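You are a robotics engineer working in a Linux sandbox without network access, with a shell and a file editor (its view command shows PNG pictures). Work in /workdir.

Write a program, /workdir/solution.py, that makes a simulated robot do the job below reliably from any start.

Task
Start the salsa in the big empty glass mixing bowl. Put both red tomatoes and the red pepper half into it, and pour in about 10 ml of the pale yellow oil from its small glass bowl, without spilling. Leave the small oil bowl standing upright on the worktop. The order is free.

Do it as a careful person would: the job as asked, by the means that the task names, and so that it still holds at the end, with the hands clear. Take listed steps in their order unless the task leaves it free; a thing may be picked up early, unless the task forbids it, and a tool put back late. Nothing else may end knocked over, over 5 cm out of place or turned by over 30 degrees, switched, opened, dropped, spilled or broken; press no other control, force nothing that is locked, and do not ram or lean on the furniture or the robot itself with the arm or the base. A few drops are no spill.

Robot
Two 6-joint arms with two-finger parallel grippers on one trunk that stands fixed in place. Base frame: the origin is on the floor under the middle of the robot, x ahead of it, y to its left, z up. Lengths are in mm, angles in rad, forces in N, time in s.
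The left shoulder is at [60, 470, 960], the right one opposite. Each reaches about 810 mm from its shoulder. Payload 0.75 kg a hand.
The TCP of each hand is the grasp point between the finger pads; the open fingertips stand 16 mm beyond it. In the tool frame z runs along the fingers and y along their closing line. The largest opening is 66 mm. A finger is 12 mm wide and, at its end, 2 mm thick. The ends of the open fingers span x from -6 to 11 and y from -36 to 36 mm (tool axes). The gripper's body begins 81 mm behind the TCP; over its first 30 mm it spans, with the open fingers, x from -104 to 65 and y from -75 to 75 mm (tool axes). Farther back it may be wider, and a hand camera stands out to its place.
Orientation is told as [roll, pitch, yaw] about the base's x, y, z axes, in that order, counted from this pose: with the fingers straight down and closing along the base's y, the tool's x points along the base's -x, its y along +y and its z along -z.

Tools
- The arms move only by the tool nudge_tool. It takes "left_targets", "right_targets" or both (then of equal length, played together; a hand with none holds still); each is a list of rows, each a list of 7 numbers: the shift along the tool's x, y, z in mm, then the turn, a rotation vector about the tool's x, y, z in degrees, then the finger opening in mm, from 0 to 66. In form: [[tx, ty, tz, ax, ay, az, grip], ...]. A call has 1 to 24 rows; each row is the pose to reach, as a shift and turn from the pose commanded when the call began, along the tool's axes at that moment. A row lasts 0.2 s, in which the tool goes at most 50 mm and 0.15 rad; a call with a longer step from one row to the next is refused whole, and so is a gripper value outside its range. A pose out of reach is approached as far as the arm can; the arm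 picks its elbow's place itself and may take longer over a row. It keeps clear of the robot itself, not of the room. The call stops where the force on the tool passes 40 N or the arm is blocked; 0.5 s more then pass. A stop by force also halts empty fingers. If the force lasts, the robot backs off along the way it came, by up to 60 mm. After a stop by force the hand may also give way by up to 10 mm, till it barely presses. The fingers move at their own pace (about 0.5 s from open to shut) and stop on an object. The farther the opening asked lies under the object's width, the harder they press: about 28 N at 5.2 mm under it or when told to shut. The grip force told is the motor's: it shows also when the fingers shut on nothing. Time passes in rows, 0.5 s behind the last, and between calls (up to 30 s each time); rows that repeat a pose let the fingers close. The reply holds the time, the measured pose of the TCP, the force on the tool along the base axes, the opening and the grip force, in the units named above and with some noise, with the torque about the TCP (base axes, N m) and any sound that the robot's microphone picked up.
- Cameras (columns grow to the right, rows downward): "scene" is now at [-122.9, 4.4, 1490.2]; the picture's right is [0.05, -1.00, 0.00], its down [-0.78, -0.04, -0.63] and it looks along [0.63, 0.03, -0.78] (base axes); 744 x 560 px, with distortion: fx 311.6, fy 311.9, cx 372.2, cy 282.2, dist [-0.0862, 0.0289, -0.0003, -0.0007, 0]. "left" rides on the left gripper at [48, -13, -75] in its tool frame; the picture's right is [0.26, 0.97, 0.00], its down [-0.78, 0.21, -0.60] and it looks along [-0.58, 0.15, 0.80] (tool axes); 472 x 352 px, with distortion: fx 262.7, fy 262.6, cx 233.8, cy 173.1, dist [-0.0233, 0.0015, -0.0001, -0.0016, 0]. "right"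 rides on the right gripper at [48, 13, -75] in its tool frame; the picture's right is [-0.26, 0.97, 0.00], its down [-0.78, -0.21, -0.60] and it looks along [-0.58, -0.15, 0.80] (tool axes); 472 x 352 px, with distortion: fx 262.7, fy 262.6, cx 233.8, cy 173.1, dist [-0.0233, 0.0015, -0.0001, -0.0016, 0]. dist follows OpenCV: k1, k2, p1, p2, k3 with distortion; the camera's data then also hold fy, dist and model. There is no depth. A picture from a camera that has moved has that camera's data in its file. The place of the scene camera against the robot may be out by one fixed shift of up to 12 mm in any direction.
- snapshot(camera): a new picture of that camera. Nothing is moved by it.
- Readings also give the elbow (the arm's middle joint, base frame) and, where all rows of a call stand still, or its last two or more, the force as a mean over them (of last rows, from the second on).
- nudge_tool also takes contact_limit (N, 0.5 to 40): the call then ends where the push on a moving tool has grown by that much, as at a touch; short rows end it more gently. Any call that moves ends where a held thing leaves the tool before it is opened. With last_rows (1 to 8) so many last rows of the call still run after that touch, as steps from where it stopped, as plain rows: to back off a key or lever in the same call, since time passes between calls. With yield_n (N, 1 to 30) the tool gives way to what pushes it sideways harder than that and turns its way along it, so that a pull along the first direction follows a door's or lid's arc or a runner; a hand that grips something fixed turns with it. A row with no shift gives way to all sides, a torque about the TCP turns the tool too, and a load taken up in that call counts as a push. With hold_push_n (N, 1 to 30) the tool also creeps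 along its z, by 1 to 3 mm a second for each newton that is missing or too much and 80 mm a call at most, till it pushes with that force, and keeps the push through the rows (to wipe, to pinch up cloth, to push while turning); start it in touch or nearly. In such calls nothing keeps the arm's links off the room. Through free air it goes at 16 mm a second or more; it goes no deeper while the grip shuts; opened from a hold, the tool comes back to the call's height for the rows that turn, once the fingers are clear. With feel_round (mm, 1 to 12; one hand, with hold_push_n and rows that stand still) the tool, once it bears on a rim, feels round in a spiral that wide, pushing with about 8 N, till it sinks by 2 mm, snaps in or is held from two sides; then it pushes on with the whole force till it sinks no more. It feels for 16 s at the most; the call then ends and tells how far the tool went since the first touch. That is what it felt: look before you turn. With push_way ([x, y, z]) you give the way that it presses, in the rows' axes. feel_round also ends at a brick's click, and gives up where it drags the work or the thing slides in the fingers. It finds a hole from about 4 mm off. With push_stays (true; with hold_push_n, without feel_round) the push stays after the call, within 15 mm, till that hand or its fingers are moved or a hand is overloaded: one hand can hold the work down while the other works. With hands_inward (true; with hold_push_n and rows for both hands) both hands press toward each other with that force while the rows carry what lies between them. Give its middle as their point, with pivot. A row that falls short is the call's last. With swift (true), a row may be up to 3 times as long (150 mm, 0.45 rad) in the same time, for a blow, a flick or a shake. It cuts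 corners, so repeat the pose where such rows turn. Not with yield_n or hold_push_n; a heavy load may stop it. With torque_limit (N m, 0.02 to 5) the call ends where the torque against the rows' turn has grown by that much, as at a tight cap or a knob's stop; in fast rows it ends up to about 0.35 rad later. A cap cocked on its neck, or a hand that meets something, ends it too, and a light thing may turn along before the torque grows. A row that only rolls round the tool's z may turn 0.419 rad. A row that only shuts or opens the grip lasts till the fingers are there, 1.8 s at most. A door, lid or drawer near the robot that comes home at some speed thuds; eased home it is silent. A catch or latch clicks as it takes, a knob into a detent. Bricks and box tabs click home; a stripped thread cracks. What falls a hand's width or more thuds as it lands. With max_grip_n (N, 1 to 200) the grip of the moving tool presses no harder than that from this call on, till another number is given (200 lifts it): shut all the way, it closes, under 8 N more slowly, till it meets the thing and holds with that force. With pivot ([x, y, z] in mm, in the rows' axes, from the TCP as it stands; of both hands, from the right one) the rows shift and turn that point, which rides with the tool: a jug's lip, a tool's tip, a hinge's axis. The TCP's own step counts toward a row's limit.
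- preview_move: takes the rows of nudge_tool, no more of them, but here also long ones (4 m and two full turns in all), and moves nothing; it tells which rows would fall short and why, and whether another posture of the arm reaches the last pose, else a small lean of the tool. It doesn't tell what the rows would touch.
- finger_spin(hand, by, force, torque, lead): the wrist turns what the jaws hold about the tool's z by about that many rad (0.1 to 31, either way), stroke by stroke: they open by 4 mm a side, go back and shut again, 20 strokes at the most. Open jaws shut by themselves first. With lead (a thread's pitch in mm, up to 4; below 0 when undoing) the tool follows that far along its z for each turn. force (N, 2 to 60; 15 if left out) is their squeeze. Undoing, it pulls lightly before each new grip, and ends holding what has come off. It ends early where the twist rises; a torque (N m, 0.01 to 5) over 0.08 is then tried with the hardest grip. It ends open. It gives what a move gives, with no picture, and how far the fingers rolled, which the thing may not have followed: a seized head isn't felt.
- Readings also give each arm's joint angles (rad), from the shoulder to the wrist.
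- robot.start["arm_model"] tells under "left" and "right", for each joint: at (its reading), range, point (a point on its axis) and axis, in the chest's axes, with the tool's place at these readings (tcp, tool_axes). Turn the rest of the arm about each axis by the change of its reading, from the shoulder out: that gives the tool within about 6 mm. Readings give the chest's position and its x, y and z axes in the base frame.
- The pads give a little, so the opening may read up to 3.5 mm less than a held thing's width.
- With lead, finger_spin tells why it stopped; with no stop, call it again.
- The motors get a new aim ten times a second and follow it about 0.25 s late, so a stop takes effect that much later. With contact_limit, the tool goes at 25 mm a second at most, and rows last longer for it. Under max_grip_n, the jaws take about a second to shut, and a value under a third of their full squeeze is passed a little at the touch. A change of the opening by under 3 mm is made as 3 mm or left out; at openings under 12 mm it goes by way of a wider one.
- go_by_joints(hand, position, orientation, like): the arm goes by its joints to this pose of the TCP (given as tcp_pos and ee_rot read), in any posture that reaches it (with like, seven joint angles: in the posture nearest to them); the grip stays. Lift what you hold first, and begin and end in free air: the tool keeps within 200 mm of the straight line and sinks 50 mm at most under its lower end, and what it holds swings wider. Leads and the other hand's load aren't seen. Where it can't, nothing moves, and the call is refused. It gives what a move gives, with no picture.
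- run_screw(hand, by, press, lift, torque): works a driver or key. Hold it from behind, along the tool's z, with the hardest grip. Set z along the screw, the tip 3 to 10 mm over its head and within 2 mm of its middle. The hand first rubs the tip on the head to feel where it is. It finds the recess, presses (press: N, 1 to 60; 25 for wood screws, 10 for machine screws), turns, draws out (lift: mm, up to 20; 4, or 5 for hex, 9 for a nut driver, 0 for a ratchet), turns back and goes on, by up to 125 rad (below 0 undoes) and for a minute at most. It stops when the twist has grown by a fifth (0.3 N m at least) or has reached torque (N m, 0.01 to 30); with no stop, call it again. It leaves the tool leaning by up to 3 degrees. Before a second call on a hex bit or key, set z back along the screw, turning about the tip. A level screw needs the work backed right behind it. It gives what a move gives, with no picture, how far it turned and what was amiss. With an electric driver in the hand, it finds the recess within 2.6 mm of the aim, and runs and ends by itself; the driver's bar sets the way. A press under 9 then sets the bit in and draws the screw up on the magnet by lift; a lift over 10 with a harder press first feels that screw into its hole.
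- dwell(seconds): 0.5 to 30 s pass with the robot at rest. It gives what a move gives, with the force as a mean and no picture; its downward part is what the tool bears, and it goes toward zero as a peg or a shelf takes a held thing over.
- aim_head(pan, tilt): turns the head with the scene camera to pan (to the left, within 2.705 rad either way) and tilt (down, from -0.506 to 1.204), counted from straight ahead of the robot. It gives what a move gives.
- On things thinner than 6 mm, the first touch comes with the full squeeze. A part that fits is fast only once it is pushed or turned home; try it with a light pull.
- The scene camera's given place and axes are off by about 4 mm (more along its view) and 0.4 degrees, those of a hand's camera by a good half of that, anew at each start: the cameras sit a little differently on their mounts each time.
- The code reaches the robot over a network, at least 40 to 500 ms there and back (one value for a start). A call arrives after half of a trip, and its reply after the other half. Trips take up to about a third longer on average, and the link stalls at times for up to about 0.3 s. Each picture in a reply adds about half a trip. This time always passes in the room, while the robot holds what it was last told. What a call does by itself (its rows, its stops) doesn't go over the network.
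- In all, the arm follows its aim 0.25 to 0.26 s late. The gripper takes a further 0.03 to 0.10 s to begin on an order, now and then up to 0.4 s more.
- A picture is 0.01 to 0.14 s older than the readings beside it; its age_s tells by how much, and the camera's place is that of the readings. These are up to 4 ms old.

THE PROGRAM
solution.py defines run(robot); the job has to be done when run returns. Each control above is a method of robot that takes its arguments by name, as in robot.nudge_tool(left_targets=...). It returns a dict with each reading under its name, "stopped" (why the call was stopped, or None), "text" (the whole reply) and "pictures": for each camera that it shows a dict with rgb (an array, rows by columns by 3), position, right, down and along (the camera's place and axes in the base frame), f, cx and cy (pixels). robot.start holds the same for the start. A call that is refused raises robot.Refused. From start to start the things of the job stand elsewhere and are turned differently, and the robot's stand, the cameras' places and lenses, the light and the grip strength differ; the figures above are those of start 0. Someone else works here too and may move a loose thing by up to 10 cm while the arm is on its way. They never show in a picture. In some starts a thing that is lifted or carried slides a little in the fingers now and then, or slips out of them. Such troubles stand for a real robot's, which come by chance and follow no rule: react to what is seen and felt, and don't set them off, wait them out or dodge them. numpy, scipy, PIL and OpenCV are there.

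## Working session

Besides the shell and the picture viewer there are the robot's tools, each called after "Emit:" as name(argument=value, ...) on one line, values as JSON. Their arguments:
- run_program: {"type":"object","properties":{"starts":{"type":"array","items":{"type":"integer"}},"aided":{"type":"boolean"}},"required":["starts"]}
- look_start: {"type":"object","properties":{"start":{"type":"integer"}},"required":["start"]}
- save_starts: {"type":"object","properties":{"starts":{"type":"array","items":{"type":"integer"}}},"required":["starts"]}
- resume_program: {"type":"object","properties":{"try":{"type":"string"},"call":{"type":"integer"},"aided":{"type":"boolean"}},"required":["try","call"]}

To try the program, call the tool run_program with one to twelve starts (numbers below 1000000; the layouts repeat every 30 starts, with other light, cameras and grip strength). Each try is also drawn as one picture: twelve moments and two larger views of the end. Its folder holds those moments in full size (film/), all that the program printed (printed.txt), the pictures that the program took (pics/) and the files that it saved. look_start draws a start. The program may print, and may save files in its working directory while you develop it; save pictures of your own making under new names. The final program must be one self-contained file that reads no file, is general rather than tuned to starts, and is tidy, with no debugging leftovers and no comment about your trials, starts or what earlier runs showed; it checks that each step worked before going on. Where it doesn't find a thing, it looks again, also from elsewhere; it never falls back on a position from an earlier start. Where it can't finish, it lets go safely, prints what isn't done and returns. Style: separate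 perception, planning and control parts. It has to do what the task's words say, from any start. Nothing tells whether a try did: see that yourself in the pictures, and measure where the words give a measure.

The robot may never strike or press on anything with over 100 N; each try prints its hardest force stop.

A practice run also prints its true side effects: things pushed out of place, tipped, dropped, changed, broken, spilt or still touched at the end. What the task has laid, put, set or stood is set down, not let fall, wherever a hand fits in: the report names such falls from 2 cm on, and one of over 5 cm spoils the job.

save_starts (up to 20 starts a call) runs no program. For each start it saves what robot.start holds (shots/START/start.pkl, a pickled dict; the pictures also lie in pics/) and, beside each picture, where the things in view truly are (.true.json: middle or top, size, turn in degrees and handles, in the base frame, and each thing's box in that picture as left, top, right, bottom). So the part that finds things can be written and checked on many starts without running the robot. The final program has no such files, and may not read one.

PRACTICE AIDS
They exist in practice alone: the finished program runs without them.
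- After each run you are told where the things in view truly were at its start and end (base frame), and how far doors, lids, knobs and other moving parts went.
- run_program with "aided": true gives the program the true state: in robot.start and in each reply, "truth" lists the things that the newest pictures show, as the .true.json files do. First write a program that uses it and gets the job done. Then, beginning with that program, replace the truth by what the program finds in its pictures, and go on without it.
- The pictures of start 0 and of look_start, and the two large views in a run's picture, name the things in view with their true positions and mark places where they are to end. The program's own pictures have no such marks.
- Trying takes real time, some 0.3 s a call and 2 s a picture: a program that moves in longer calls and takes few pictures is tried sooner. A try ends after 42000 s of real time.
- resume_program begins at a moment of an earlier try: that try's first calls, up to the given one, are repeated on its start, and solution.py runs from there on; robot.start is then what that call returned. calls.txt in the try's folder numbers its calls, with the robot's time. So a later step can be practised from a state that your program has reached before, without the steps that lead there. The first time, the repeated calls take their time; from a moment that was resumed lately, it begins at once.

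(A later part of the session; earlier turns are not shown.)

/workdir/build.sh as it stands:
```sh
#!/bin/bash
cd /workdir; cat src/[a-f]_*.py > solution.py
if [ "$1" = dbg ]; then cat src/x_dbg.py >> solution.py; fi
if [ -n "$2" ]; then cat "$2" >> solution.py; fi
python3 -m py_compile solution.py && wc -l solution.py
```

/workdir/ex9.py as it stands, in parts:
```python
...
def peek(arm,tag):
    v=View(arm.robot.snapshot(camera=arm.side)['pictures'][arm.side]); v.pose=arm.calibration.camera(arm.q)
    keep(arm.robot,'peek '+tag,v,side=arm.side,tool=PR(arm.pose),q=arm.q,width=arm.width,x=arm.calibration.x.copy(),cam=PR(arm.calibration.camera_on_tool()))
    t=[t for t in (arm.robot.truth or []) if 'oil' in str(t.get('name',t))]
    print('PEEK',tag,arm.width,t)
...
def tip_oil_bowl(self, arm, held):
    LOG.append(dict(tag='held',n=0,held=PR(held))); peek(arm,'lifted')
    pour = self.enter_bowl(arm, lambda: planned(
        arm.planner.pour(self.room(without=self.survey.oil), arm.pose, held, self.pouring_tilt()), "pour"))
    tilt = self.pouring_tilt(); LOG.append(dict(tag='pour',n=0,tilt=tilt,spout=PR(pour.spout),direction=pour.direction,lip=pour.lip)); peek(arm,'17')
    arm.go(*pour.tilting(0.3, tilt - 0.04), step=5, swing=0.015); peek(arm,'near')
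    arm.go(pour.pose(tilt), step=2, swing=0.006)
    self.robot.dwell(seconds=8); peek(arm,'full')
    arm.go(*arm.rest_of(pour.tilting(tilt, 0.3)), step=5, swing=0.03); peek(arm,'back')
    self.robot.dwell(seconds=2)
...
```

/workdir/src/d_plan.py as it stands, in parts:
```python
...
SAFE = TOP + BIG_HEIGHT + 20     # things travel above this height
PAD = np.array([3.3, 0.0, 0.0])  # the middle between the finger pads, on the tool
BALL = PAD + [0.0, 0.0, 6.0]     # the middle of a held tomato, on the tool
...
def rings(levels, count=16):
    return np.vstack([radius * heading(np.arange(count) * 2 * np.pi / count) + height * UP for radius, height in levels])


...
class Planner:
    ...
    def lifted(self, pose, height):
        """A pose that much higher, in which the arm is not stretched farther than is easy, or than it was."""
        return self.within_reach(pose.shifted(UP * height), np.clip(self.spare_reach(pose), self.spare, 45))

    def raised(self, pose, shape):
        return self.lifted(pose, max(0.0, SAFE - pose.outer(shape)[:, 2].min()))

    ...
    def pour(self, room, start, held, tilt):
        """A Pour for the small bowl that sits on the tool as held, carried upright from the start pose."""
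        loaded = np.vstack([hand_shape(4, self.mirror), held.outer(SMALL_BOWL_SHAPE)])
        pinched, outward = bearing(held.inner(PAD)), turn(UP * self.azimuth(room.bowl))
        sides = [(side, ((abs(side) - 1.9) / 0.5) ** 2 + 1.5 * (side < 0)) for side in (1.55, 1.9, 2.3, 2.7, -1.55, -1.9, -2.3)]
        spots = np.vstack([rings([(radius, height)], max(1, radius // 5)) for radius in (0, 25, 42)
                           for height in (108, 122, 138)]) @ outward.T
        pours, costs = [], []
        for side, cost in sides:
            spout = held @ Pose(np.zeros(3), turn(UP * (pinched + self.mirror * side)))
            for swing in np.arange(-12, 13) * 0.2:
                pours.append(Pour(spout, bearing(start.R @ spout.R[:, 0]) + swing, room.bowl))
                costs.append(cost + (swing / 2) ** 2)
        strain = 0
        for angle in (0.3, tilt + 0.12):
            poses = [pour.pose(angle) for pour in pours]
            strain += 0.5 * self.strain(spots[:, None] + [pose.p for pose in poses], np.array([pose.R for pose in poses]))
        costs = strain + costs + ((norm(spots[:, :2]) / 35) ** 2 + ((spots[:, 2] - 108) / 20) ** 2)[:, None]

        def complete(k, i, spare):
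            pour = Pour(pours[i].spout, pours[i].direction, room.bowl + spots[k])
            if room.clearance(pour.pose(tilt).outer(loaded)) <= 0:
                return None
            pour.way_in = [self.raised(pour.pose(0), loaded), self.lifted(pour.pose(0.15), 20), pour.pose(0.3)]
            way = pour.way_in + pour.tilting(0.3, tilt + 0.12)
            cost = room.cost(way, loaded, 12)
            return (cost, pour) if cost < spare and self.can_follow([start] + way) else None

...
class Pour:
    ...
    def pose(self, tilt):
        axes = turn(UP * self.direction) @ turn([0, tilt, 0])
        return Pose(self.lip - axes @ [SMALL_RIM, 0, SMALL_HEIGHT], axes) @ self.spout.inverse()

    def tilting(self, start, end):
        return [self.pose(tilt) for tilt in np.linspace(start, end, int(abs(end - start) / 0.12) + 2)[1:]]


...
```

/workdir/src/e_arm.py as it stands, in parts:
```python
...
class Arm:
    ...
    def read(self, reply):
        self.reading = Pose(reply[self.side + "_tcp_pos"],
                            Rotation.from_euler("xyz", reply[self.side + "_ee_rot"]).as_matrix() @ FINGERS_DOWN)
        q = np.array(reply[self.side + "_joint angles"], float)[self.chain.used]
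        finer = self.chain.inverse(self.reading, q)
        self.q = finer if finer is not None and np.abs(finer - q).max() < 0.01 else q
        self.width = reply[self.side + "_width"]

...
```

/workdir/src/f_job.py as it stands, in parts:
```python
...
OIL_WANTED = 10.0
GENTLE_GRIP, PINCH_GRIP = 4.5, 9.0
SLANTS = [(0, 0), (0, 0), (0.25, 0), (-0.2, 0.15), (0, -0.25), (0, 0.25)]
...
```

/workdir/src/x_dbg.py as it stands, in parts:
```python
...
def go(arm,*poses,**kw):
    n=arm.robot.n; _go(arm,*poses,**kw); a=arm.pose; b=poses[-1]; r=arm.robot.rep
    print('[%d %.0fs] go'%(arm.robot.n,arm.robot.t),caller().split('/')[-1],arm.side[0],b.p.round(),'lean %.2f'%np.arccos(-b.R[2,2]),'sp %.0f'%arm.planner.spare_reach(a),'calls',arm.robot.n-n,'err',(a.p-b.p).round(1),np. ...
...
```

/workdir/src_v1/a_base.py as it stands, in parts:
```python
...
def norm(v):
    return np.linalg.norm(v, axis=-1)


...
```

View /workdir/v/m.png

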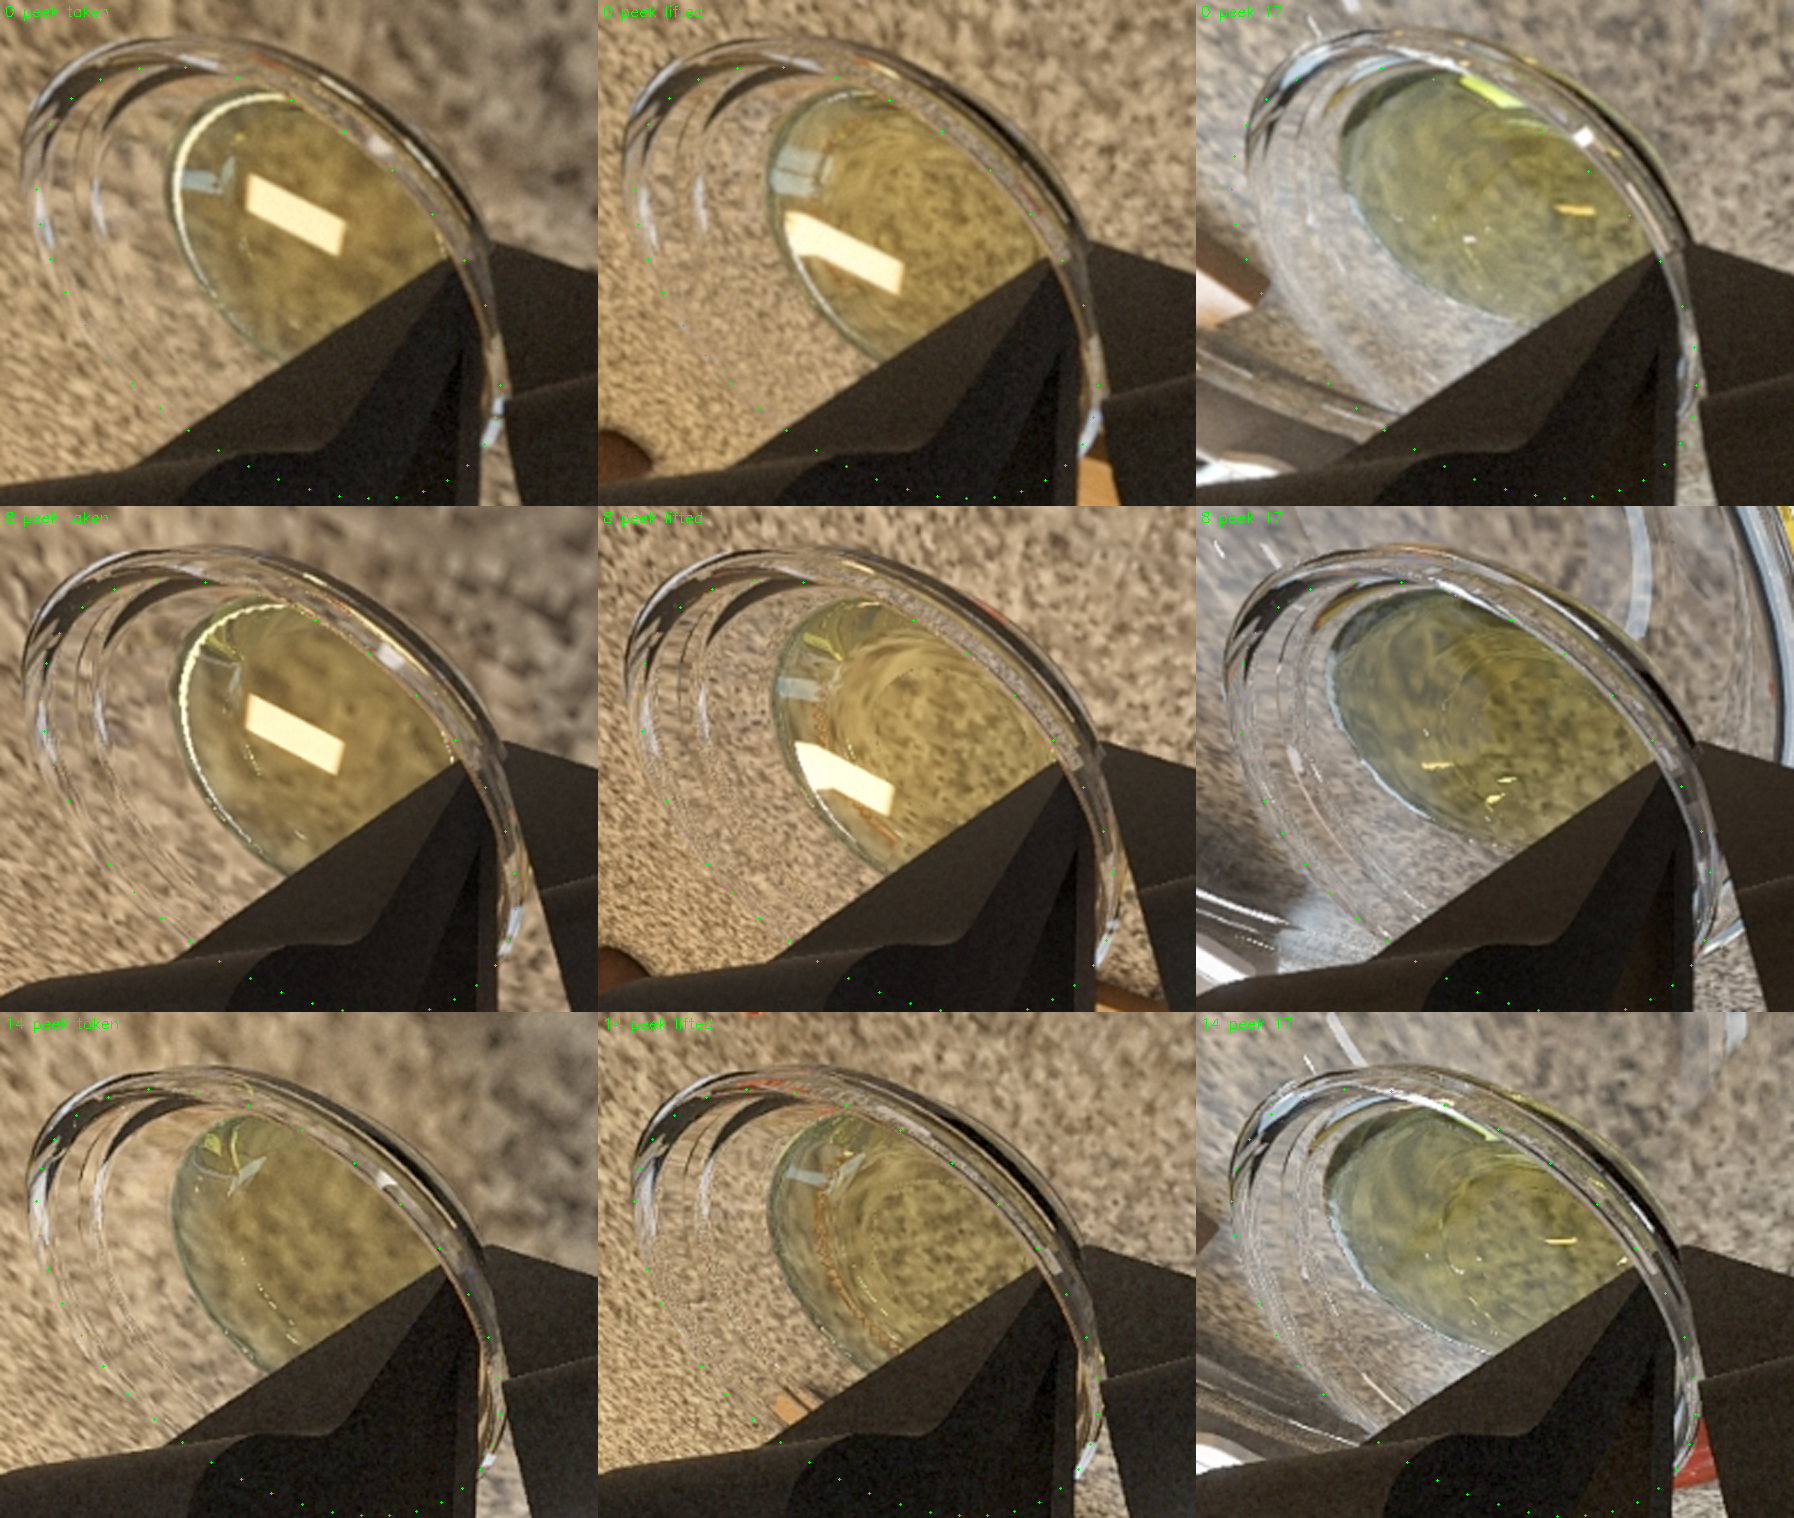

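```bash
cd /workdir && cat t28.py | head -30; python3 - <<'E'
import re
p='src/d_plan.py'; s=open(p).read()
s=s.replace('''        spots = np.vstack([rings([(radius, height)], max(1, radius // 5)) for radius in (0, 25, 42)
                           for height in (108, 122, 138)]) @ outward.T
''','''        spots = np.vstack([rings([(radius, LIP_HEIGHT)], max(1, radius // 5)) for radius in (0, 25, 42)]) @ outward.T
''')
s=s.replace('''costs = strain + costs + ((norm(spots[:, :2]) / 35) ** 2 + ((spots[:, 2] - 108) / 20) ** 2)[:, None]''','''costs = strain + costs + (norm(spots[:, None, :2]) / 35) ** 2''')
s=s.replace('''pour.way_in = [self.raised(pour.pose(0), loaded), self.lifted(pour.pose(0.15), 20), pour.pose(0.3)]''','''pour.way_in = [self.raised(pour.pose(0), loaded), pour.pose(0.3)]''')
s=s.replace('''PAD = np.array([3.3''','''LIP_HEIGHT = BIG_HEIGHT + 44     # over the worktop, when pouring: all of the small bowl stays above the big one's rim
PAD = np.array([3.3''')
open(p,'w').write(s)
p='src/f_job.py'; s=open(p).read()
s=s.replace("GENTLE_GRIP, PINCH_GRIP = 4.5, 9.0","GENTLE_GRIP, PINCH_GRIP = 4.5, 25.0")
open(p,'w').write(s)
E
nproc; for g in "0 1 2 3 4 5 6 7" "8 9 10 11 12 13 14" "15 16 17 18 19 20 21 22" "23 24 25 26 27 28 29"; do python3 t32.py 25 $g > /tmp/o_${g%% *}.txt & done; wait; cat /tmp/o_0.txt /tmp/o_8.txt /tmp/o_15.txt /tmp/o_23.txt
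```

```text
from t17 import *
import time
def planners(st,spare=None):
    PL={}
    for h,m in (('right',1),('left',-1)):
        t=Pose(st[h+'_tcp_pos'],Rotation.from_euler('xyz',st[h+'_ee_rot']).as_matrix()@FINGERS_DOWN)
        PL[h]=Planner(Calibration(Chain(st['arm_model'][h],Pose([0,0,960],np.eye(3))),t.inverse()@View(st['pictures'][h]).pose),m)
        if spare: PL[h].spare=spare
    return PL
if __name__=='__main__':
  st=pickle.load(open(f'shots/0/start.pkl','rb'))
  for spare in (15,25,35):
    P=planners(st,spare)['left']
    for d in (560,590,620,640,660,680,700,720):
        big=np.array([60,470,900.])+d*heading(-0.9); room=Room(big)
        c=np.array([450,250,922.]); g=P.grasp_vegetable(room,Vegetable('tomato',c,None))
        out=[]
        for contents in ([],[at_height(big,928)]):
            r=P.release(room,contents,g.shape,62)
            out.append('none' if not r else 'fall %2.0f lean %.2f at %s'%(r[0],np.arccos(-r[1][-1].R[2,2]),(turn(UP*0.9)@(r[1][-1].outer(g.shape).mean(0)-big))[:2].round()))
        print(spare,d,out)
2
 0 L574 R589 vp 56 pin123 pour 40/ 71 | tom l f 4 l0.30 s 50 | tom l f 2 l0.15 s 42 | pep r f19 l0.66 s 46 5s
 1 L618 R517 vp 67 pin177 pour 48/117 | tom l f 7 l0.54 s 44 | tom l f 2 l0.66 s 46 | pep r f 2 l0.15 s 57 3s
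 2 L582 R547 vp 78 pin204 pour 39/ 96 | tom l f 3 l0.54 s 42 | tom l f 2 l0.30 s 53 | pep r f15 l0.30 s 54 4s
 3 L721 R676 vp 54 pin 60 pour 25/ 84 | tom H f22 l1.00 s 32 | tom H f26 l1.00 s 26 | pep r f38 l0.66 s 33 2s
 4 L630 R630 vp 57 pin138 pour 27/ 50 | tom l f 6 l0.66 s 41 | tom l f15 l0.90 s 54 | pep r f16 l0.54 s 31 2s
 5 L591 R591 vp 44 pin117 pour 39/ 69 | tom l f 3 l0.54 s 58 | tom l f 2 l0.30 s 43 | pep r f16 l0.30 s 27 4s
 6 L680 R523 vp 65 pin190 pour 48/114 | tom l f17 l0.90 s 25 | tom H f 2 l0.15 s 55 | pep r f 7 l0.15 s 62 3s
 7 L506 R649 vp 91 pin215 pour 28/ 54 | tom l f 2 l0.15 s 72 | tom l f 2 l0.00 s 75 | pep r f32 l0.78 s 37 2s
 8 L541 R629 vp 68 pin194 pour 31/ 46 | tom l f 2 l0.30 s 65 | tom l f 2 l0.15 s 72 | pep r f25 l0.54 s 45 5s
 9 L650 R607 vp 63 pin 74 pour 30/ 49 | tom l f 5 l0.78 s 25 | tom H f 2 l0.54 s 55 | pep r f19 l0.30 s 33 3s
10 L640 R595 vp 58 pin 99 pour 38/ 63 | tom l f 2 l0.66 s 31 | tom l f14 l0.78 s 29 | pep r f 2 l0.66 s 60 2s
11 L570 R556 vp 57 pin132 pour 40/ 87 | tom l f 2 l0.42 s 43 | tom l f 2 l0.15 s 46 | pep r f15 l0.54 s 35 3s
12 L571 R553 vp 55 pin133 pour 49/ 88 | tom l f 2 l0.42 s 41 | tom l f 2 l0.15 s 44 | pep r f13 l0.54 s 37 4s
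13 L680 R523 vp 77 pin163 pour 46/113 | tom l f16 l0.90 s 25 | tom H f 2 l0.15 s 83 | pep r f12 l0.66 s116 5s
14 L592 R595 vp 51 pin166 pour 37/ 64 | tom l f 2 l0.42 s 38 | tom l f 2 l0.30 s 41 | pep r f15 l0.30 s 30 2s
15 L661 R521 vp 47 pin114 pour 45/114 | tom l f 7 l0.78 s 26 | tom H f 2 l0.15 s 68 | pep r f14 l0.30 s 35 4s
16 L695 R516 vp 65 pin190 pour 56/120 | tom H f 2 l0.15 s 54 | tom H f 2 l0.15 s 93 | pep r f11 l0.42 s 61 6s
17 L638 R560 vp 45 pin158 pour 47/ 80 | tom l f 2 l0.66 s 32 | tom l f15 l0.78 s 32 | pep r f 2 l0.30 s 48 3s
18 L576 R596 vp 48 pin127 pour 32/ 65 | tom l f 2 l0.42 s 53 | tom l f 2 l0.15 s 39 | pep r f25 l0.42 s 48 4s
19 L604 R622 vp 53 pin122 pour 31/ 62 | tom l f 3 l0.54 s 48 | tom l f 2 l0.30 s 28 | pep r f23 l0.42 s 31 3s
20 L704 R622 vp 49 pin 55 pour 29/ 62 | tom H f 6 l0.66 s 53 | tom H f 2 l0.54 s 27 | pep r f21 l0.30 s 25 4s
21 L651 R516 vp 72 pin198 pour 44/116 | tom l f10 l0.78 s 32 | tom H f 2 l0.15 s 74 | pep r f17 l0.15 s 63 3s
22 L723 R535 vp 55 pin135 pour 54/106 | tom H f 2 l0.15 s 53 | tom H f 2 l0.15 s 74 | pep r f17 l0.30 s 71 2s
23 L641 R588 vp 48 pin 59 pour 38/ 74 | tom l f 2 l0.66 s 30 | tom l f15 l0.78 s 28 | pep r f 2 l0.66 s 66 3s
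24 L609 R579 vp 51 pin118 pour 40/ 84 | tom l f 2 l0.54 s 42 | tom l f 2 l0.30 s 25 | pep r f11 l0.15 s 30 3s
25 L663 R640 vp 57 pin 57 pour 29/ 79 | tom l f16 l0.78 s 25 | tom l f19 l0.90 s 25 | pep r f 9 l0.78 s 35 2s
26 L645 R635 vp 41 pin 51 pour 25/ 43 | tom l f 4 l0.66 s 28 | tom l f14 l0.78 s 29 | pep r f 3 l0.78 s 40 2s
27 L635 R543 vp 63 pin148 pour 50/ 99 | tom l f 2 l0.66 s 34 | tom l f14 l0.78 s 37 | pep r f 2 l0.15 s 59 3s
28 L618 R557 vp 62 pin147 pour 36/ 87 | tom l f 2 l0.66 s 51 | tom l f 9 l0.42 s 32 | pep r f 3 l0.15 s 40 4s
29 L492 R596 vp 50 pin109 pour 38/ 61 | tom l f 2 l0.00 s 72 | tom l f 2 l0.15 s103 | pep r f12 l0.54 s 29 5s
```

```bash
cd /workdir && python3 - <<'E'
s=open('ex9.py').read()
s=s.replace("arm.go(*pour.tilting(0.3, tilt - 0.04), step=5, swing=0.015); peek(arm,'near')","arm.go(*pour.tilting(0.3, tilt - 0.2), step=5, swing=0.015); peek(arm,'onset')\n    arm.go(*pour.tilting(tilt-0.2, tilt - 0.04), step=5, swing=0.015); peek(arm,'near')")
open('ex9.py','w').write(s)
E
./build.sh dbg ex9.py
```

```text
1623 solution.py
```

Emit:
run_program(starts=[0,3,22,30,33,35,37,41,46,49], aided=true)

```text
start 0: the program ran to its end; ended at 108 s after 63 calls; force stops 0; side effects: spilled 4 ml or g; something was spilt; picture: runs/042_start0/film.png
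truly, at the start (base frame, mm): tomato middle [459.0, 216.0, 923.0]; glass mixing bowl middle [402.0, 9.0, 949.0], turned -164.0 degrees; tomato middle [545.0, 285.0, 921.0]; red pepper half middle [361.0, -213.0, 916.0], turned -127.0 degrees; oil bowl middle [492.0, -301.0, 919.0], turned -16.0 degrees; speckled worktop top [740.0, 0.0, 900.0], turned -90.0 degrees; teaspoon middle [460.0, 700.0, 907.0], turned -82.0 degrees; pastry brush middle [540.0, 720.0, 906.0], turned -75.0 degrees
truly, at the end (base frame, mm): tomato middle [459.0, 216.0, 923.0]; glass mixing bowl middle [402.0, 9.0, 949.0], turned -164.0 degrees; tomato middle [545.0, 285.0, 921.0]; red pepper half middle [361.0, -213.0, 916.0], turned -127.0 degrees; oil bowl middle [491.0, -303.0, 919.0], turned -19.0 degrees; speckled worktop top [740.0, 0.0, 900.0], turned -90.0 degrees; pepper bowl middle [687.0, -158.0, 937.0], turned -90.0 degrees; stock cube middle [679.0, -95.0, 923.0], turned -90.0 degrees; paprika bowl middle [746.0, -93.0, 937.0], turned -90.0 degrees; teaspoon middle [460.0, 700.0, 907.0], turned -82.0 degrees; chopping board middle [748.0, -50.0, 909.0], turned -78.0 degrees; salt bowl middle [827.0, -123.0, 937.0], turned -90.0 degrees; pastry brush middle [540.0, 720.0, 906.0], turned -75.0 degrees; yellow pepper half middle [757.0, -1.0, 933.0], turned -162.0 degrees; kitchen scale middle [540.0, -720.0, 909.0], turned -86.0 degrees; green pepper half middle [817.0, -45.0, 936.0], turned -148.0 degrees
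truly, parts that move: kitchen scale tare button slides from 0 (shut) to 2 (open) mm: -0 at the start, -0 to -0 on the way, -0 at the end
    6. 1069.] lean 0.49 sp 52 calls 1 err [ 0.5 -0.7 -0.4] [-0.3 -0.  -0.2] w 2.2 F 17
PEEK onset 2.2 [{'name': 'oil bowl', 'centre': [376.0, 18.0, 1043.0], 'size': [87.0, 87.0, 38.0], 'yaw': 49.0, 'tilt': 30, 'foot_top_z': [1000.0, 1086.0]}]
[38 56s] go tip_oil_bowl r [ 347.    2. 1076.] lean 0.63 sp 65 calls 1 err [-0.2 -0.4  0.9] [ 0.3 -0.3  0.1] w 2.2 F 17
PEEK near 2.2 [{'name': 'oil bowl', 'centre': [375.0, 18.0, 1052.0], 'size': [87.0, 87.0, 38.0], 'yaw': 48.0, 'tilt': 40, 'foot_top_z': [1003.0, 1100.0]}]
[40 59s] go tip_oil_bowl r [ 348.    1. 1078.] lean 0.66 sp 67 calls 1 err [ 0.3 -0.4 -0.1] [-0.1  0.   0.1] w 2.2 F 26
PEEK full 2.2 [{'name': 'oil bowl', 'centre': [376.0, 17.0, 1053.0], 'size': [87.0, 87.0, 38.0], 'yaw': 47.0, 'tilt': 42, 'foot_top_z': [1003.0, 1102.0]}]
[43 72s] go tip_oil_bowl r [ 342.   10. 1058.] lean 0.34 sp 40 calls 1 err [ 1.6 -2.2 -1.2] [-0.3 -0.1 -0.5] w 2.2 F 29
PEEK back 2.2 [{'name': 'oil bowl', 'centre': [377.0, 16.0, 1033.0], 'size': [87.0, 87.0, 38.0], 'yaw': 50.0, 'tilt': 18, 'foot_top_z': [999.0, 1067.0]}]
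[46 77s] go put_down r [ 338.    0. 1056.] lean 0.31 sp 25 calls 1 err [-0.   1.2  1.1] [ 0.1 -0.  -0. ] w 2.2 F 24
[48 85s] go put_down r [ 468. -265. 1055.] lean 0.30 sp 72 calls 2 err [-0.8 -1.4 -1.1] [0.4 0.2 0.3] w 2.2 F 15
[49] look r True upd [-0.2 -0.7 -0.4] [0.1 0.1 0. ] scale 0.9973+-0.0033
[50 89s] go put_down r [ 468. -265.  949.] lean 0.30 sp 117 calls 1 err [1.5 0.4 0. ] [ 0.5  0.  -0.2] w 2.2 F 7
[55 96s] go put_down r [ 468. -265.  937.] lean 0.30 sp 121 calls 5 err [-0.   0.4  1. ] [-0.2  0.   0.3] w 2.2 F 18
[56] LETGO 2.2 -> 22.2
[57 102s] go put_down r [ 460. -254. 1037.] lean 0.30 sp 79 calls 1 err [ 0.5 -0.5 -1.4] [0.1 0.2 0. ] w 22.2 F 10
[58 104s] go look_at r [ 487. -306. 1039.] lean 0.15 sp 53 calls 1 err [ 0.3 -1.2 -0.5] [0.  0.4 0.1] w 65.8 F 24
[59] look r True upd [-0.3 -0.1  0.3] [0.  0.1 0.1] scale 0.9973+-0.0032
   survey True bowl [402.  12.] oil [ 488. -298.] [('pep', 359, -210), ('tom', 464, 219), ('tom', 549, 285)]
   measure_oil [ 488.08 -300.71] 18.56 ml share 0.92
[61 107s] go look_at r [ 486. -308. 1039.] lean 0.15 sp 56 calls 1 err [-0.8 -0.1 -3.7] [-0.3  0.4 -0.4] w 65.8 F 26
[62] look r True upd [ 0.1 -0.4  0.1] [0.1 0.1 0. ] scale 0.9973+-0.0032
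   survey True bowl [402.  12.] oil [ 488. -298.] [('pep', 359, -210), ('tom', 464, 219), ('tom', 549, 285)]
   measure_oil [ 488.22 -300.71] 18.46 ml share 0.96
POURED 9.778424820036573 28.280930359186723 18.50250553915015

start 3: the program ran to its end; ended at 117 s after 62 calls; force stops 0; side effects: none; picture: runs/042_start3/film.png
truly, at the start (base frame, mm): tomato middle [614.0, 163.0, 923.0]; glass mixing bowl middle [576.0, -34.0, 949.0], turned 177.0 degrees; tomato middle [714.0, 257.0, 921.0]; red pepper half middle [527.0, -253.0, 916.0], turned -63.0 degrees; oil bowl middle [652.0, -276.0, 919.0], turned 51.0 degrees; speckled worktop top [890.0, 50.0, 900.0], turned -90.0 degrees
truly, at the end (base frame, mm): tomato middle [614.0, 163.0, 923.0]; glass mixing bowl middle [576.0, -34.0, 949.0], turned 177.0 degrees; tomato middle [714.0, 257.0, 921.0]; red pepper half middle [527.0, -253.0, 916.0], turned -63.0 degrees; oil bowl middle [655.0, -276.0, 919.0], turned 57.0 degrees; speckled worktop top [890.0, 50.0, 900.0], turned -90.0 degrees; pepper bowl middle [837.0, -108.0, 937.0], turned -90.0 degrees; stock cube middle [829.0, -44.0, 923.0], turned -90.0 degrees; kitchen scale middle [690.0, -670.0, 909.0], turned -86.0 degrees; paprika bowl middle [896.0, -43.0, 937.0], turned -90.0 degrees; chopping board middle [898.0, 0.0, 909.0], turned -78.0 degrees; top pan unit pan drawer middle [696.0, -654.0, 770.0], slid to 0.0 (shut 0.0, open 475.0)
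truly, parts that move: kitchen scale tare button slides from 0 (shut) to 2 (open) mm: -0 at the start, -0 to -0 on the way, -0 at the end; top pan unit pan drawer slides from 0 (shut) to 475 (open) mm: 0 at the start, 0 to 0 on the way, 0 at the end
 lean 0.82 sp 65 calls 1 err [-1.3  0.4  2.6] [ 0.2 -0.4  0. ] w 2.7 F 30
PEEK onset 2.7 [{'name': 'oil bowl', 'centre': [542.0, -15.0, 1051.0], 'size': [87.0, 87.0, 38.0], 'yaw': 93.0, 'tilt': 29, 'foot_top_z': [1010.0, 1092.0]}]
[37 61s] go tip_oil_bowl r [ 493.  -24. 1071.] lean 0.97 sp 89 calls 1 err [ 0.4 -0.8  1.5] [-0.   0.1 -0.3] w 2.7 F 26
PEEK near 2.7 [{'name': 'oil bowl', 'centre': [543.0, -18.0, 1057.0], 'size': [87.0, 87.0, 38.0], 'yaw': 94.0, 'tilt': 38, 'foot_top_z': [1011.0, 1102.0]}]
[39 64s] go tip_oil_bowl r [ 493.  -26. 1072.] lean 1.01 sp 95 calls 1 err [ 0.4 -1.  -0.3] [-0.3 -0.2 -0.1] w 2.7 F 25
PEEK full 2.7 [{'name': 'oil bowl', 'centre': [543.0, -20.0, 1059.0], 'size': [87.0, 87.0, 38.0], 'yaw': 95.0, 'tilt': 40, 'foot_top_z': [1012.0, 1106.0]}]
[42 77s] go tip_oil_bowl r [ 494.  -16. 1058.] lean 0.63 sp 34 calls 1 err [-0.2 -0.8  3.5] [ 0.5 -0.6  0.6] w 2.7 F 34
PEEK back 2.7 [{'name': 'oil bowl', 'centre': [543.0, -16.0, 1043.0], 'size': [87.0, 87.0, 38.0], 'yaw': 93.0, 'tilt': 17, 'foot_top_z': [1009.0, 1076.0]}]
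[45 83s] go put_down r [ 462.  -54. 1060.] lean 0.39 sp 24 calls 1 err [-1.4  1.3  4.3] [ 0.1 -0.2  0.1] w 2.7 F 14
[46 88s] go put_down r [ 574. -263. 1060.] lean 0.39 sp 46 calls 1 err [-1.4 -0.1 -1.2] [0.1 0.4 0.1] w 2.7 F 27
[47] look r True upd [-0.6  0.2 -0.4] [-0. -0.  0.] scale 0.9870+-0.0026
[48 92s] go put_down r [ 615. -244.  954.] lean 0.39 sp 46 calls 1 err [ 0.7 -0.8 -1.1] [ 0.   0.3 -0.2] w 2.7 F 27
[53 100s] go put_down r [ 615. -244.  942.] lean 0.39 sp 51 calls 5 err [-0.4  0.8 -0.8] [ 0.1  0.2 -0.1] w 2.7 F 28
[54] LETGO 2.7 -> 21.7
[55 105s] go put_down r [ 581. -252. 1039.] lean 0.39 sp 45 calls 1 err [-1.3  1.   0.4] [-0.   0.2  0.6] w 21.7 F 10
[57 112s] go look_at r [ 602. -275. 1043.] lean 0.42 sp 44 calls 2 err [0.9 0.6 6.3] [ 0.3 -1.   0.1] w 65.7 F 11
[58] look r True upd [ 0.8 -1.8 -0.7] [ 0.1 -0.  -0.1] scale 0.9861+-0.0025
   survey True bowl [560. -32.] oil [ 646. -268.] [('pep', 516, -246), ('tom', 602, 160), ('tom', 701, 253)]
   measure_oil [ 647.05 -272.18] 20.35 ml share 1.00
[60 116s] go look_at r [ 604. -307. 1044.] lean 0.54 sp 58 calls 1 err [-0.4 -0.2  0.7] [ 0.1 -0.1 -0.6] w 65.7 F 30
[61] look r True upd [1.1 0.2 1.2] [-0.   0.1  0.1] scale 0.9860+-0.0025
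   survey True bowl [560. -32.] oil [ 644. -268.] [('pep', 524, -248), ('tom', 602, 160), ('tom', 702, 253)]
   measure_oil [ 646.37 -272.2 ] 20.56 ml share 0.95
POURED 8.287399860553599 28.72634631949185 20.43894645893825

start 22: the program ran to its end; ended at 103 s after 56 calls; force stops 0; side effects: something was spilt; picture: runs/042_start22/film.png
truly, at the start (base frame, mm): tomato middle [407.0, 131.0, 923.0]; glass mixing bowl middle [470.0, -126.0, 949.0], turned 168.0 degrees; tomato middle [527.0, 128.0, 921.0]; red pepper half middle [382.0, -322.0, 916.0], turned -29.0 degrees; oil bowl middle [559.0, -322.0, 919.0], turned 122.0 degrees; speckled worktop top [790.0, -150.0, 900.0], turned -90.0 degrees; teaspoon middle [510.0, 550.0, 907.0], turned -82.0 degrees; pastry brush middle [590.0, 570.0, 906.0], turned -75.0 degrees
truly, at the end (base frame, mm): tomato middle [407.0, 131.0, 923.0]; glass mixing bowl middle [470.0, -126.0, 949.0], turned 168.0 degrees; tomato middle [527.0, 128.0, 921.0]; red pepper half middle [382.0, -322.0, 916.0], turned -29.0 degrees; oil bowl middle [561.0, -322.0, 919.0], turned 121.0 degrees; speckled worktop top [790.0, -150.0, 900.0], turned -90.0 degrees; pepper bowl middle [737.0, -308.0, 937.0], turned -90.0 degrees; stock cube middle [729.0, -245.0, 923.0], turned -90.0 degrees; paprika bowl middle [796.0, -243.0, 937.0], turned -90.0 degrees; chopping board middle [798.0, -200.0, 909.0], turned -78.0 degrees; teaspoon middle [510.0, 550.0, 907.0], turned -82.0 degrees; yellow pepper half middle [807.0, -151.0, 933.0], turned -162.0 degrees; spring onion middle [797.0, -120.0, 922.0], turned -152.0 degrees; salt bowl middle [877.0, -273.0, 937.0], turned -90.0 degrees; spring onion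 middle [785.0, -106.0, 922.0], turned -159.0 degrees; spring onion middle [781.0, -83.0, 923.0], turned -162.0 degrees
 84 calls 1 err [-0.2 -1.   1.7] [ 0.4 -0.2  0.1] w 3.5 F 23
PEEK onset 3.5 [{'name': 'oil bowl', 'centre': [468.0, -82.0, 1047.0], 'size': [87.0, 87.0, 38.0], 'yaw': 114.0, 'tilt': 32, 'foot_top_z': [1000.0, 1093.0]}]
[34 54s] go tip_oil_bowl r [ 426.  -82. 1077.] lean 0.64 sp 108 calls 1 err [-1.1 -0.3  0.9] [-0.  0.  0.] w 3.5 F 21
PEEK near 3.5 [{'name': 'oil bowl', 'centre': [467.0, -82.0, 1053.0], 'size': [87.0, 87.0, 38.0], 'yaw': 117.0, 'tilt': 40, 'foot_top_z': [1001.0, 1104.0]}]
[36 57s] go tip_oil_bowl r [ 426.  -83. 1079.] lean 0.68 sp 114 calls 1 err [ 0.2 -0.6  0.2] [-0.2 -0.1 -0. ] w 3.5 F 20
PEEK full 3.5 [{'name': 'oil bowl', 'centre': [468.0, -84.0, 1055.0], 'size': [87.0, 87.0, 38.0], 'yaw': 118.0, 'tilt': 43, 'foot_top_z': [1002.0, 1108.0]}]
[39 70s] go tip_oil_bowl r [ 427.  -72. 1058.] lean 0.34 sp 48 calls 1 err [ 0.7  0.3 -0.3] [ 0.1  0.1 -0.2] w 3.5 F 24
PEEK back 3.5 [{'name': 'oil bowl', 'centre': [469.0, -82.0, 1035.0], 'size': [87.0, 87.0, 38.0], 'yaw': 111.0, 'tilt': 18, 'foot_top_z': [999.0, 1070.0]}]
[42 76s] go put_down r [ 415.  -86. 1057.] lean 0.31 sp 23 calls 1 err [0.2 0.8 0.6] [0.3 0.  0.3] w 3.5 F 14
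[43 80s] go put_down r [ 515. -313. 1055.] lean 0.30 sp 89 calls 1 err [-0.3  0.4 -0.3] [ 0.7  0.5 -0.1] w 3.5 F 16
[44] look r True upd [ 0.6  1.5 -0.1] [ 0.  -0.1 -0.1] scale 0.9958+-0.0026
[46 85s] go put_down r [ 515. -313.  949.] lean 0.30 sp 139 calls 2 err [-1.2 -0.6 -1.1] [-0.6  0.1  0. ] w 3.5 F 15
[48 89s] go put_down r [ 515. -313.  937.] lean 0.30 sp 143 calls 2 err [ 0.   0.6 -0.2] [ 0.1 -0.   0.1] w 3.5 F 7
[49] LETGO 3.5 -> 22.4
[50 93s] go put_down r [ 502. -310. 1037.] lean 0.30 sp 108 calls 1 err [-0.5 -1.4  4. ] [ 0.1 -0.6 -0.4] w 22.4 F 9
[51 98s] go look_at r [ 542. -332. 1038.] lean 0.15 sp 48 calls 1 err [ 0.5 -0.4 -1.1] [ 0.   0.4 -0.2] w 65.9 F 24
[52] look r True upd [ 0.6  0.5 -0.5] [-0.  -0.  -0.1] scale 0.9962+-0.0026
   survey True bowl [ 458. -128.] oil [ 554. -322.] [('pep', 376, -321), ('tom', 399, 126), ('tom', 515, 122)]
   measure_oil [ 555.21 -325.05] 16.75 ml share 0.99
[54 102s] go look_at r [ 544. -348. 1039.] lean 0.30 sp 64 calls 1 err [ 0.4 -1.1 -4.4] [ 0.1  0.5 -0.1] w 65.9 F 19
[55] look r True upd [-0.3  0.6 -0.3] [-0.   0.1  0. ] scale 0.9962+-0.0026
   survey True bowl [ 458. -128.] oil [ 554. -324.] [('pep', 376, -321), ('tom', 398, 126), ('tom', 516, 122)]
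   measure_oil [ 555.49 -324.73] 16.54 ml share 0.98
POURED 10.481010205121422 27.127799526359134 16.646789321237712

start 30: the program ran to its end; ended at 106 s after 56 calls; force stops 0; side effects: none; picture: runs/042_start30/film.png
truly, at the start (base frame, mm): tomato middle [459.0, 216.0, 923.0]; glass mixing bowl middle [402.0, 9.0, 949.0], turned -164.0 degrees; tomato middle [545.0, 285.0, 921.0]; red pepper half middle [361.0, -213.0, 916.0], turned -127.0 degrees; oil bowl middle [492.0, -301.0, 919.0], turned -16.0 degrees; speckled worktop top [740.0, 0.0, 900.0], turned -90.0 degrees; teaspoon middle [460.0, 700.0, 907.0], turned -82.0 degrees; kitchen scale tare button middle [458.0, -781.0, 919.0], slid to -0.0 (shut 0.0, open 2.0); pastry brush middle [540.0, 720.0, 906.0], turned -75.0 degrees; kitchen scale middle [540.0, -720.0, 909.0], turned -86.0 degrees
truly, at the end (base frame, mm): tomato middle [459.0, 216.0, 923.0]; glass mixing bowl middle [402.0, 9.0, 949.0], turned -164.0 degrees; tomato middle [545.0, 285.0, 921.0]; red pepper half middle [361.0, -213.0, 916.0], turned -127.0 degrees; oil bowl middle [492.0, -304.0, 919.0], turned -17.0 degrees; speckled worktop top [740.0, 0.0, 900.0], turned -90.0 degrees; pepper bowl middle [687.0, -158.0, 937.0], turned -90.0 degrees; stock cube middle [679.0, -94.0, 923.0], turned -90.0 degrees; paprika bowl middle [746.0, -93.0, 937.0], turned -90.0 degrees; teaspoon middle [460.0, 700.0, 907.0], turned -82.0 degrees; chopping board middle [748.0, -50.0, 909.0], turned -78.0 degrees; salt bowl middle [827.0, -123.0, 937.0], turned -90.0 degrees; yellow pepper half middle [757.0, -1.0, 933.0], turned -162.0 degrees; pastry brush middle [540.0, 720.0, 906.0], turned -75.0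 degrees; kitchen scale middle [540.0, -720.0, 909.0], turned -86.0 degrees; green pepper half middle [817.0, -45.0, 936.0], turned -148.0 degrees
truly, parts that move: kitchen scale tare button slides from 0 (shut) to 2 (open) mm: -0 at the start, -0 to -0 on the way, -0 at the end
1069.] lean 0.50 sp 54 calls 1 err [-0.1 -0.5 -2.2] [-0.3 -0.1  0. ] w 2.9 F 29
PEEK onset 2.9 [{'name': 'oil bowl', 'centre': [377.0, 20.0, 1040.0], 'size': [87.0, 87.0, 38.0], 'yaw': 49.0, 'tilt': 30, 'foot_top_z': [996.0, 1083.0]}]
[35 57s] go tip_oil_bowl r [ 361.    9. 1076.] lean 0.64 sp 66 calls 1 err [-0.3 -0.4  1.2] [ 0.1 -0.1 -0. ] w 2.9 F 27
PEEK near 2.9 [{'name': 'oil bowl', 'centre': [377.0, 19.0, 1050.0], 'size': [87.0, 87.0, 38.0], 'yaw': 48.0, 'tilt': 40, 'foot_top_z': [1001.0, 1099.0]}]
[37 60s] go tip_oil_bowl r [ 362.    8. 1078.] lean 0.67 sp 67 calls 1 err [0.8 0.5 1.3] [ 0.  -0.1 -0. ] w 2.9 F 27
PEEK full 2.9 [{'name': 'oil bowl', 'centre': [378.0, 19.0, 1053.0], 'size': [87.0, 87.0, 38.0], 'yaw': 47.0, 'tilt': 42, 'foot_top_z': [1002.0, 1103.0]}]
[40 73s] go tip_oil_bowl r [ 356.   17. 1058.] lean 0.35 sp 40 calls 1 err [-0.3 -1.9  0.1] [ 0.  -0.  -0.2] w 2.9 F 30
PEEK back 2.9 [{'name': 'oil bowl', 'centre': [377.0, 18.0, 1033.0], 'size': [87.0, 87.0, 38.0], 'yaw': 50.0, 'tilt': 18, 'foot_top_z': [998.0, 1067.0]}]
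[43 79s] go put_down r [ 349.    7. 1054.] lean 0.30 sp 24 calls 1 err [-0.7  0.7 -0.2] [-0.   0.1  0.1] w 2.9 F 19
[45 87s] go put_down r [ 490. -260. 1055.] lean 0.30 sp 67 calls 2 err [-0.   0.8  2.8] [ 0.5 -0.1  0. ] w 2.9 F 24
[46] look r True upd [-0.4 -0.2  0. ] [ 0.  -0.   0.1] scale 1.0093+-0.0031
[47 92s] go put_down r [ 490. -260.  949.] lean 0.30 sp 115 calls 1 err [ 1.2 -1.3  0.3] [ 0.   0.  -0.5] w 2.9 F 8
[48 94s] go put_down r [ 490. -260.  937.] lean 0.30 sp 121 calls 1 err [-0.2 -1.   0.1] [-0.2 -0.1  0.1] w 2.9 F 10
[49] LETGO 2.9 -> 21.9
[50 99s] go put_down r [ 482. -250. 1037.] lean 0.30 sp 78 calls 1 err [-1.4  0.9  1.9] [0.6 0.  0.6] w 21.9 F 9
[51 102s] go look_at r [ 509. -302. 1037.] lean 0.15 sp 53 calls 1 err [ 0.6 -0.2  1.4] [ 0.1 -0.1  0. ] w 65.9 F 26
[52] look r True upd [0.  0.1 0.3] [ 0.  0. -0.] scale 1.0096+-0.0031
   survey True bowl [416.  18.] oil [ 506. -296.] [('pep', 377, -207), ('tom', 477, 229), ('tom', 563, 298)]
   measure_oil [ 511.02 -297.61] 17.74 ml share 0.86
[54 105s] go look_at r [ 508. -304. 1037.] lean 0.15 sp 55 calls 1 err [ 0.8 -0.2 -2.3] [-0.1  0.3 -0.2] w 65.9 F 27
[55] look r True upd [-0.4 -0.1  0.3] [ 0.  -0.1 -0. ] scale 1.0096+-0.0031
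   survey True bowl [416.  18.] oil [ 506. -296.] [('pep', 376, -207), ('tom', 477, 229), ('tom', 563, 298)]
   measure_oil [ 511.07 -297.59] 17.85 ml share 0.89
POURED 10.359930573221956 28.164656500546595 17.80472592732464

start 33: the program ran to its end; ended at 111 s after 61 calls; force stops 0; side effects: none; picture: runs/042_start33/film.png
truly, at the start (base frame, mm): tomato middle [614.0, 163.0, 923.0]; glass mixing bowl middle [576.0, -34.0, 949.0], turned 177.0 degrees; tomato middle [714.0, 257.0, 921.0]; red pepper half middle [527.0, -253.0, 916.0], turned -63.0 degrees; oil bowl middle [652.0, -276.0, 919.0], turned 51.0 degrees; speckled worktop top [890.0, 50.0, 900.0], turned -90.0 degrees
truly, at the end (base frame, mm): tomato middle [614.0, 163.0, 923.0]; glass mixing bowl middle [576.0, -34.0, 949.0], turned 177.0 degrees; tomato middle [714.0, 257.0, 921.0]; red pepper half middle [527.0, -253.0, 916.0], turned -63.0 degrees; oil bowl middle [652.0, -276.0, 919.0], turned 50.0 degrees; speckled worktop top [890.0, 50.0, 900.0], turned -90.0 degrees; pepper bowl middle [837.0, -108.0, 937.0], turned -90.0 degrees; stock cube middle [829.0, -44.0, 923.0], turned -90.0 degrees; kitchen scale middle [690.0, -670.0, 909.0], turned -86.0 degrees; paprika bowl middle [896.0, -43.0, 937.0], turned -90.0 degrees; chopping board middle [898.0, 0.0, 909.0], turned -78.0 degrees; top pan unit pan drawer middle [696.0, -654.0, 770.0], slid to 0.0 (shut 0.0, open 475.0)
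truly, parts that move: top pan unit pan drawer slides from 0 (shut) to 475 (open) mm: 0 at the start, 0 to 0 on the way, 0 at the end; kitchen scale tare button slides from 0 (shut) to 2 (open) mm: -0 at the start, -0 to -0 on the way, -0 at the end
. 1060.] lean 0.78 sp 57 calls 1 err [0.8 0.  4.5] [ 0.3 -0.4 -0.3] w 3.4 F 31
PEEK onset 3.4 [{'name': 'oil bowl', 'centre': [543.0, -17.0, 1047.0], 'size': [87.0, 87.0, 38.0], 'yaw': 84.0, 'tilt': 28, 'foot_top_z': [1009.0, 1086.0]}]
[37 60s] go tip_oil_bowl r [ 490.  -22. 1066.] lean 0.93 sp 81 calls 1 err [ 1.7 -2.3  2.6] [ 0.3 -0.2 -0.1] w 3.4 F 27
PEEK near 3.4 [{'name': 'oil bowl', 'centre': [544.0, -20.0, 1053.0], 'size': [87.0, 87.0, 38.0], 'yaw': 84.0, 'tilt': 38, 'foot_top_z': [1010.0, 1095.0]}]
[39 63s] go tip_oil_bowl r [ 490.  -23. 1067.] lean 0.96 sp 88 calls 1 err [-0.2 -0.8 -0.9] [-0.1 -0.2 -0.1] w 3.4 F 19
PEEK full 3.4 [{'name': 'oil bowl', 'centre': [541.0, -20.0, 1053.0], 'size': [87.0, 87.0, 38.0], 'yaw': 84.0, 'tilt': 40, 'foot_top_z': [1009.0, 1096.0]}]
[42 76s] go tip_oil_bowl r [ 491.  -16. 1053.] lean 0.61 sp 32 calls 1 err [ 0.1 -1.7 -0.9] [-0.3 -0.1 -0. ] w 3.4 F 34
PEEK back 3.4 [{'name': 'oil bowl', 'centre': [542.0, -19.0, 1034.0], 'size': [87.0, 87.0, 38.0], 'yaw': 85.0, 'tilt': 17, 'foot_top_z': [1002.0, 1066.0]}]
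[45 81s] go put_down r [ 457.  -52. 1051.] lean 0.37 sp 26 calls 1 err [-0.2  2.5 -1.1] [0.3 0.2 0. ] w 3.4 F 9
[46 86s] go put_down r [ 571. -263. 1054.] lean 0.38 sp 45 calls 1 err [-0.7 -0.1 -0.7] [0.2 0.5 0. ] w 3.4 F 30
[47] look r True upd [ 0.3 -0.8 -0.6] [-0.1 -0.1  0. ] scale 0.9924+-0.0027
[49 91s] go put_down r [ 610. -245.  948.] lean 0.38 sp 48 calls 2 err [ 0.6  0.2 -1.9] [-0.2  0.   0.1] w 3.4 F 29
[52 96s] go put_down r [ 610. -245.  936.] lean 0.38 sp 52 calls 3 err [ 0.5 -0.6  1.2] [-0.2 -0.2 -0.2] w 3.4 F 32
[53] LETGO 3.4 -> 22.2
[54 101s] go put_down r [ 575. -254. 1039.] lean 0.38 sp 45 calls 1 err [-0.3  0.5  0.7] [ 0.2 -0.2  0.1] w 22.2 F 10
[56 108s] go look_at r [ 598. -306. 1044.] lean 0.54 sp 60 calls 2 err [-1.1  1.2 -3.1] [-0.2  0.7  0.1] w 65.9 F 11
[57] look r True upd [ 0.5 -0.4 -0.2] [ 0.   0.1 -0.1] scale 0.9922+-0.0027
   survey True bowl [560. -32.] oil [ 638. -270.] [('pep', 520, -247), ('tom', 605, 165), ('tom', 705, 258)]
   measure_oil [ 640.62 -273.  ] 23.39 ml share 0.97
[59 110s] go look_at r [ 598. -306. 1044.] lean 0.54 sp 59 calls 1 err [-0.5 -1.   0.4] [ 0.1  0.2 -0.1] w 65.9 F 7
[60] look r True upd [0.6 0.4 0.1] [0.1 0.  0.1] scale 0.9922+-0.0027
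   survey True bowl [558. -32.] oil [ 638. -270.] [('pep', 520, -248), ('tom', 605, 165), ('tom', 705, 258)]
   measure_oil [ 640.39 -273.24] 23.25 ml share 0.95
POURED 6.8358138389228 30.16286052852279 23.32704668959999

start 35: the program ran to its end; ended at 100 s after 55 calls; force stops 0; side effects: none; picture: runs/042_start35/film.png
truly, at the start (base frame, mm): tomato middle [475.0, 325.0, 923.0]; glass mixing bowl middle [418.0, 0.0, 949.0], turned -152.0 degrees; tomato middle [525.0, 227.0, 921.0]; red pepper half middle [440.0, -326.0, 916.0], turned 50.0 degrees; oil bowl middle [486.0, -213.0, 919.0], turned -71.0 degrees; speckled worktop top [740.0, 0.0, 900.0], turned -90.0 degrees; teaspoon middle [460.0, 700.0, 907.0], turned -82.0 degrees; pastry brush middle [540.0, 720.0, 906.0], turned -75.0 degrees; kitchen scale tare button middle [458.0, -781.0, 919.0], slid to -0.0 (shut 0.0, open 2.0); kitchen scale middle [540.0, -720.0, 909.0], turned -86.0 degrees
truly, at the end (base frame, mm): tomato middle [475.0, 325.0, 923.0]; glass mixing bowl middle [418.0, 0.0, 949.0], turned -151.0 degrees; tomato middle [525.0, 227.0, 921.0]; red pepper half middle [440.0, -326.0, 916.0], turned 50.0 degrees; oil bowl middle [487.0, -212.0, 919.0], turned -67.0 degrees; speckled worktop top [740.0, 0.0, 900.0], turned -90.0 degrees; pepper bowl middle [687.0, -158.0, 937.0], turned -90.0 degrees; stock cube middle [679.0, -94.0, 923.0], turned -90.0 degrees; paprika bowl middle [746.0, -93.0, 937.0], turned -90.0 degrees; chopping board middle [748.0, -50.0, 909.0], turned -78.0 degrees; teaspoon middle [460.0, 700.0, 907.0], turned -82.0 degrees; yellow pepper half middle [757.0, -1.0, 933.0], turned -162.0 degrees; salt bowl middle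 [827.0, -123.0, 937.0], turned -90.0 degrees; spring onion middle [747.0, 30.0, 922.0], turned -152.0 degrees; spring onion middle [735.0, 44.0, 922.0], turned -159.0 degrees; spring onion middle [731.0, 67.0, 923.0], turned -162.0 degrees
truly, parts that move: kitchen scale tare button slides from 0 (shut) to 2 (open) mm: -0 at the start, -0 to -0 on the way, -0 at the end
 1. 1072.] lean 0.51 sp 57 calls 1 err [ 0.5 -1.   2.3] [ 0.2 -0.2 -0.3] w 3.1 F 26
PEEK onset 3.1 [{'name': 'oil bowl', 'centre': [397.0, 16.0, 1049.0], 'size': [87.0, 87.0, 38.0], 'yaw': -29.0, 'tilt': 28, 'foot_top_z': [1004.0, 1094.0]}]
[34 54s] go tip_oil_bowl r [ 358.   -3. 1079.] lean 0.65 sp 75 calls 1 err [ 0.3 -0.5  1.3] [ 0.3 -0.3  0.1] w 3.1 F 20
PEEK near 3.1 [{'name': 'oil bowl', 'centre': [397.0, 16.0, 1056.0], 'size': [87.0, 87.0, 38.0], 'yaw': -26.0, 'tilt': 37, 'foot_top_z': [1004.0, 1107.0]}]
[36 57s] go tip_oil_bowl r [ 359.   -5. 1080.] lean 0.68 sp 78 calls 1 err [-0.2  0.2  0.2] [-0.2 -0.1 -0.1] w 3.1 F 21
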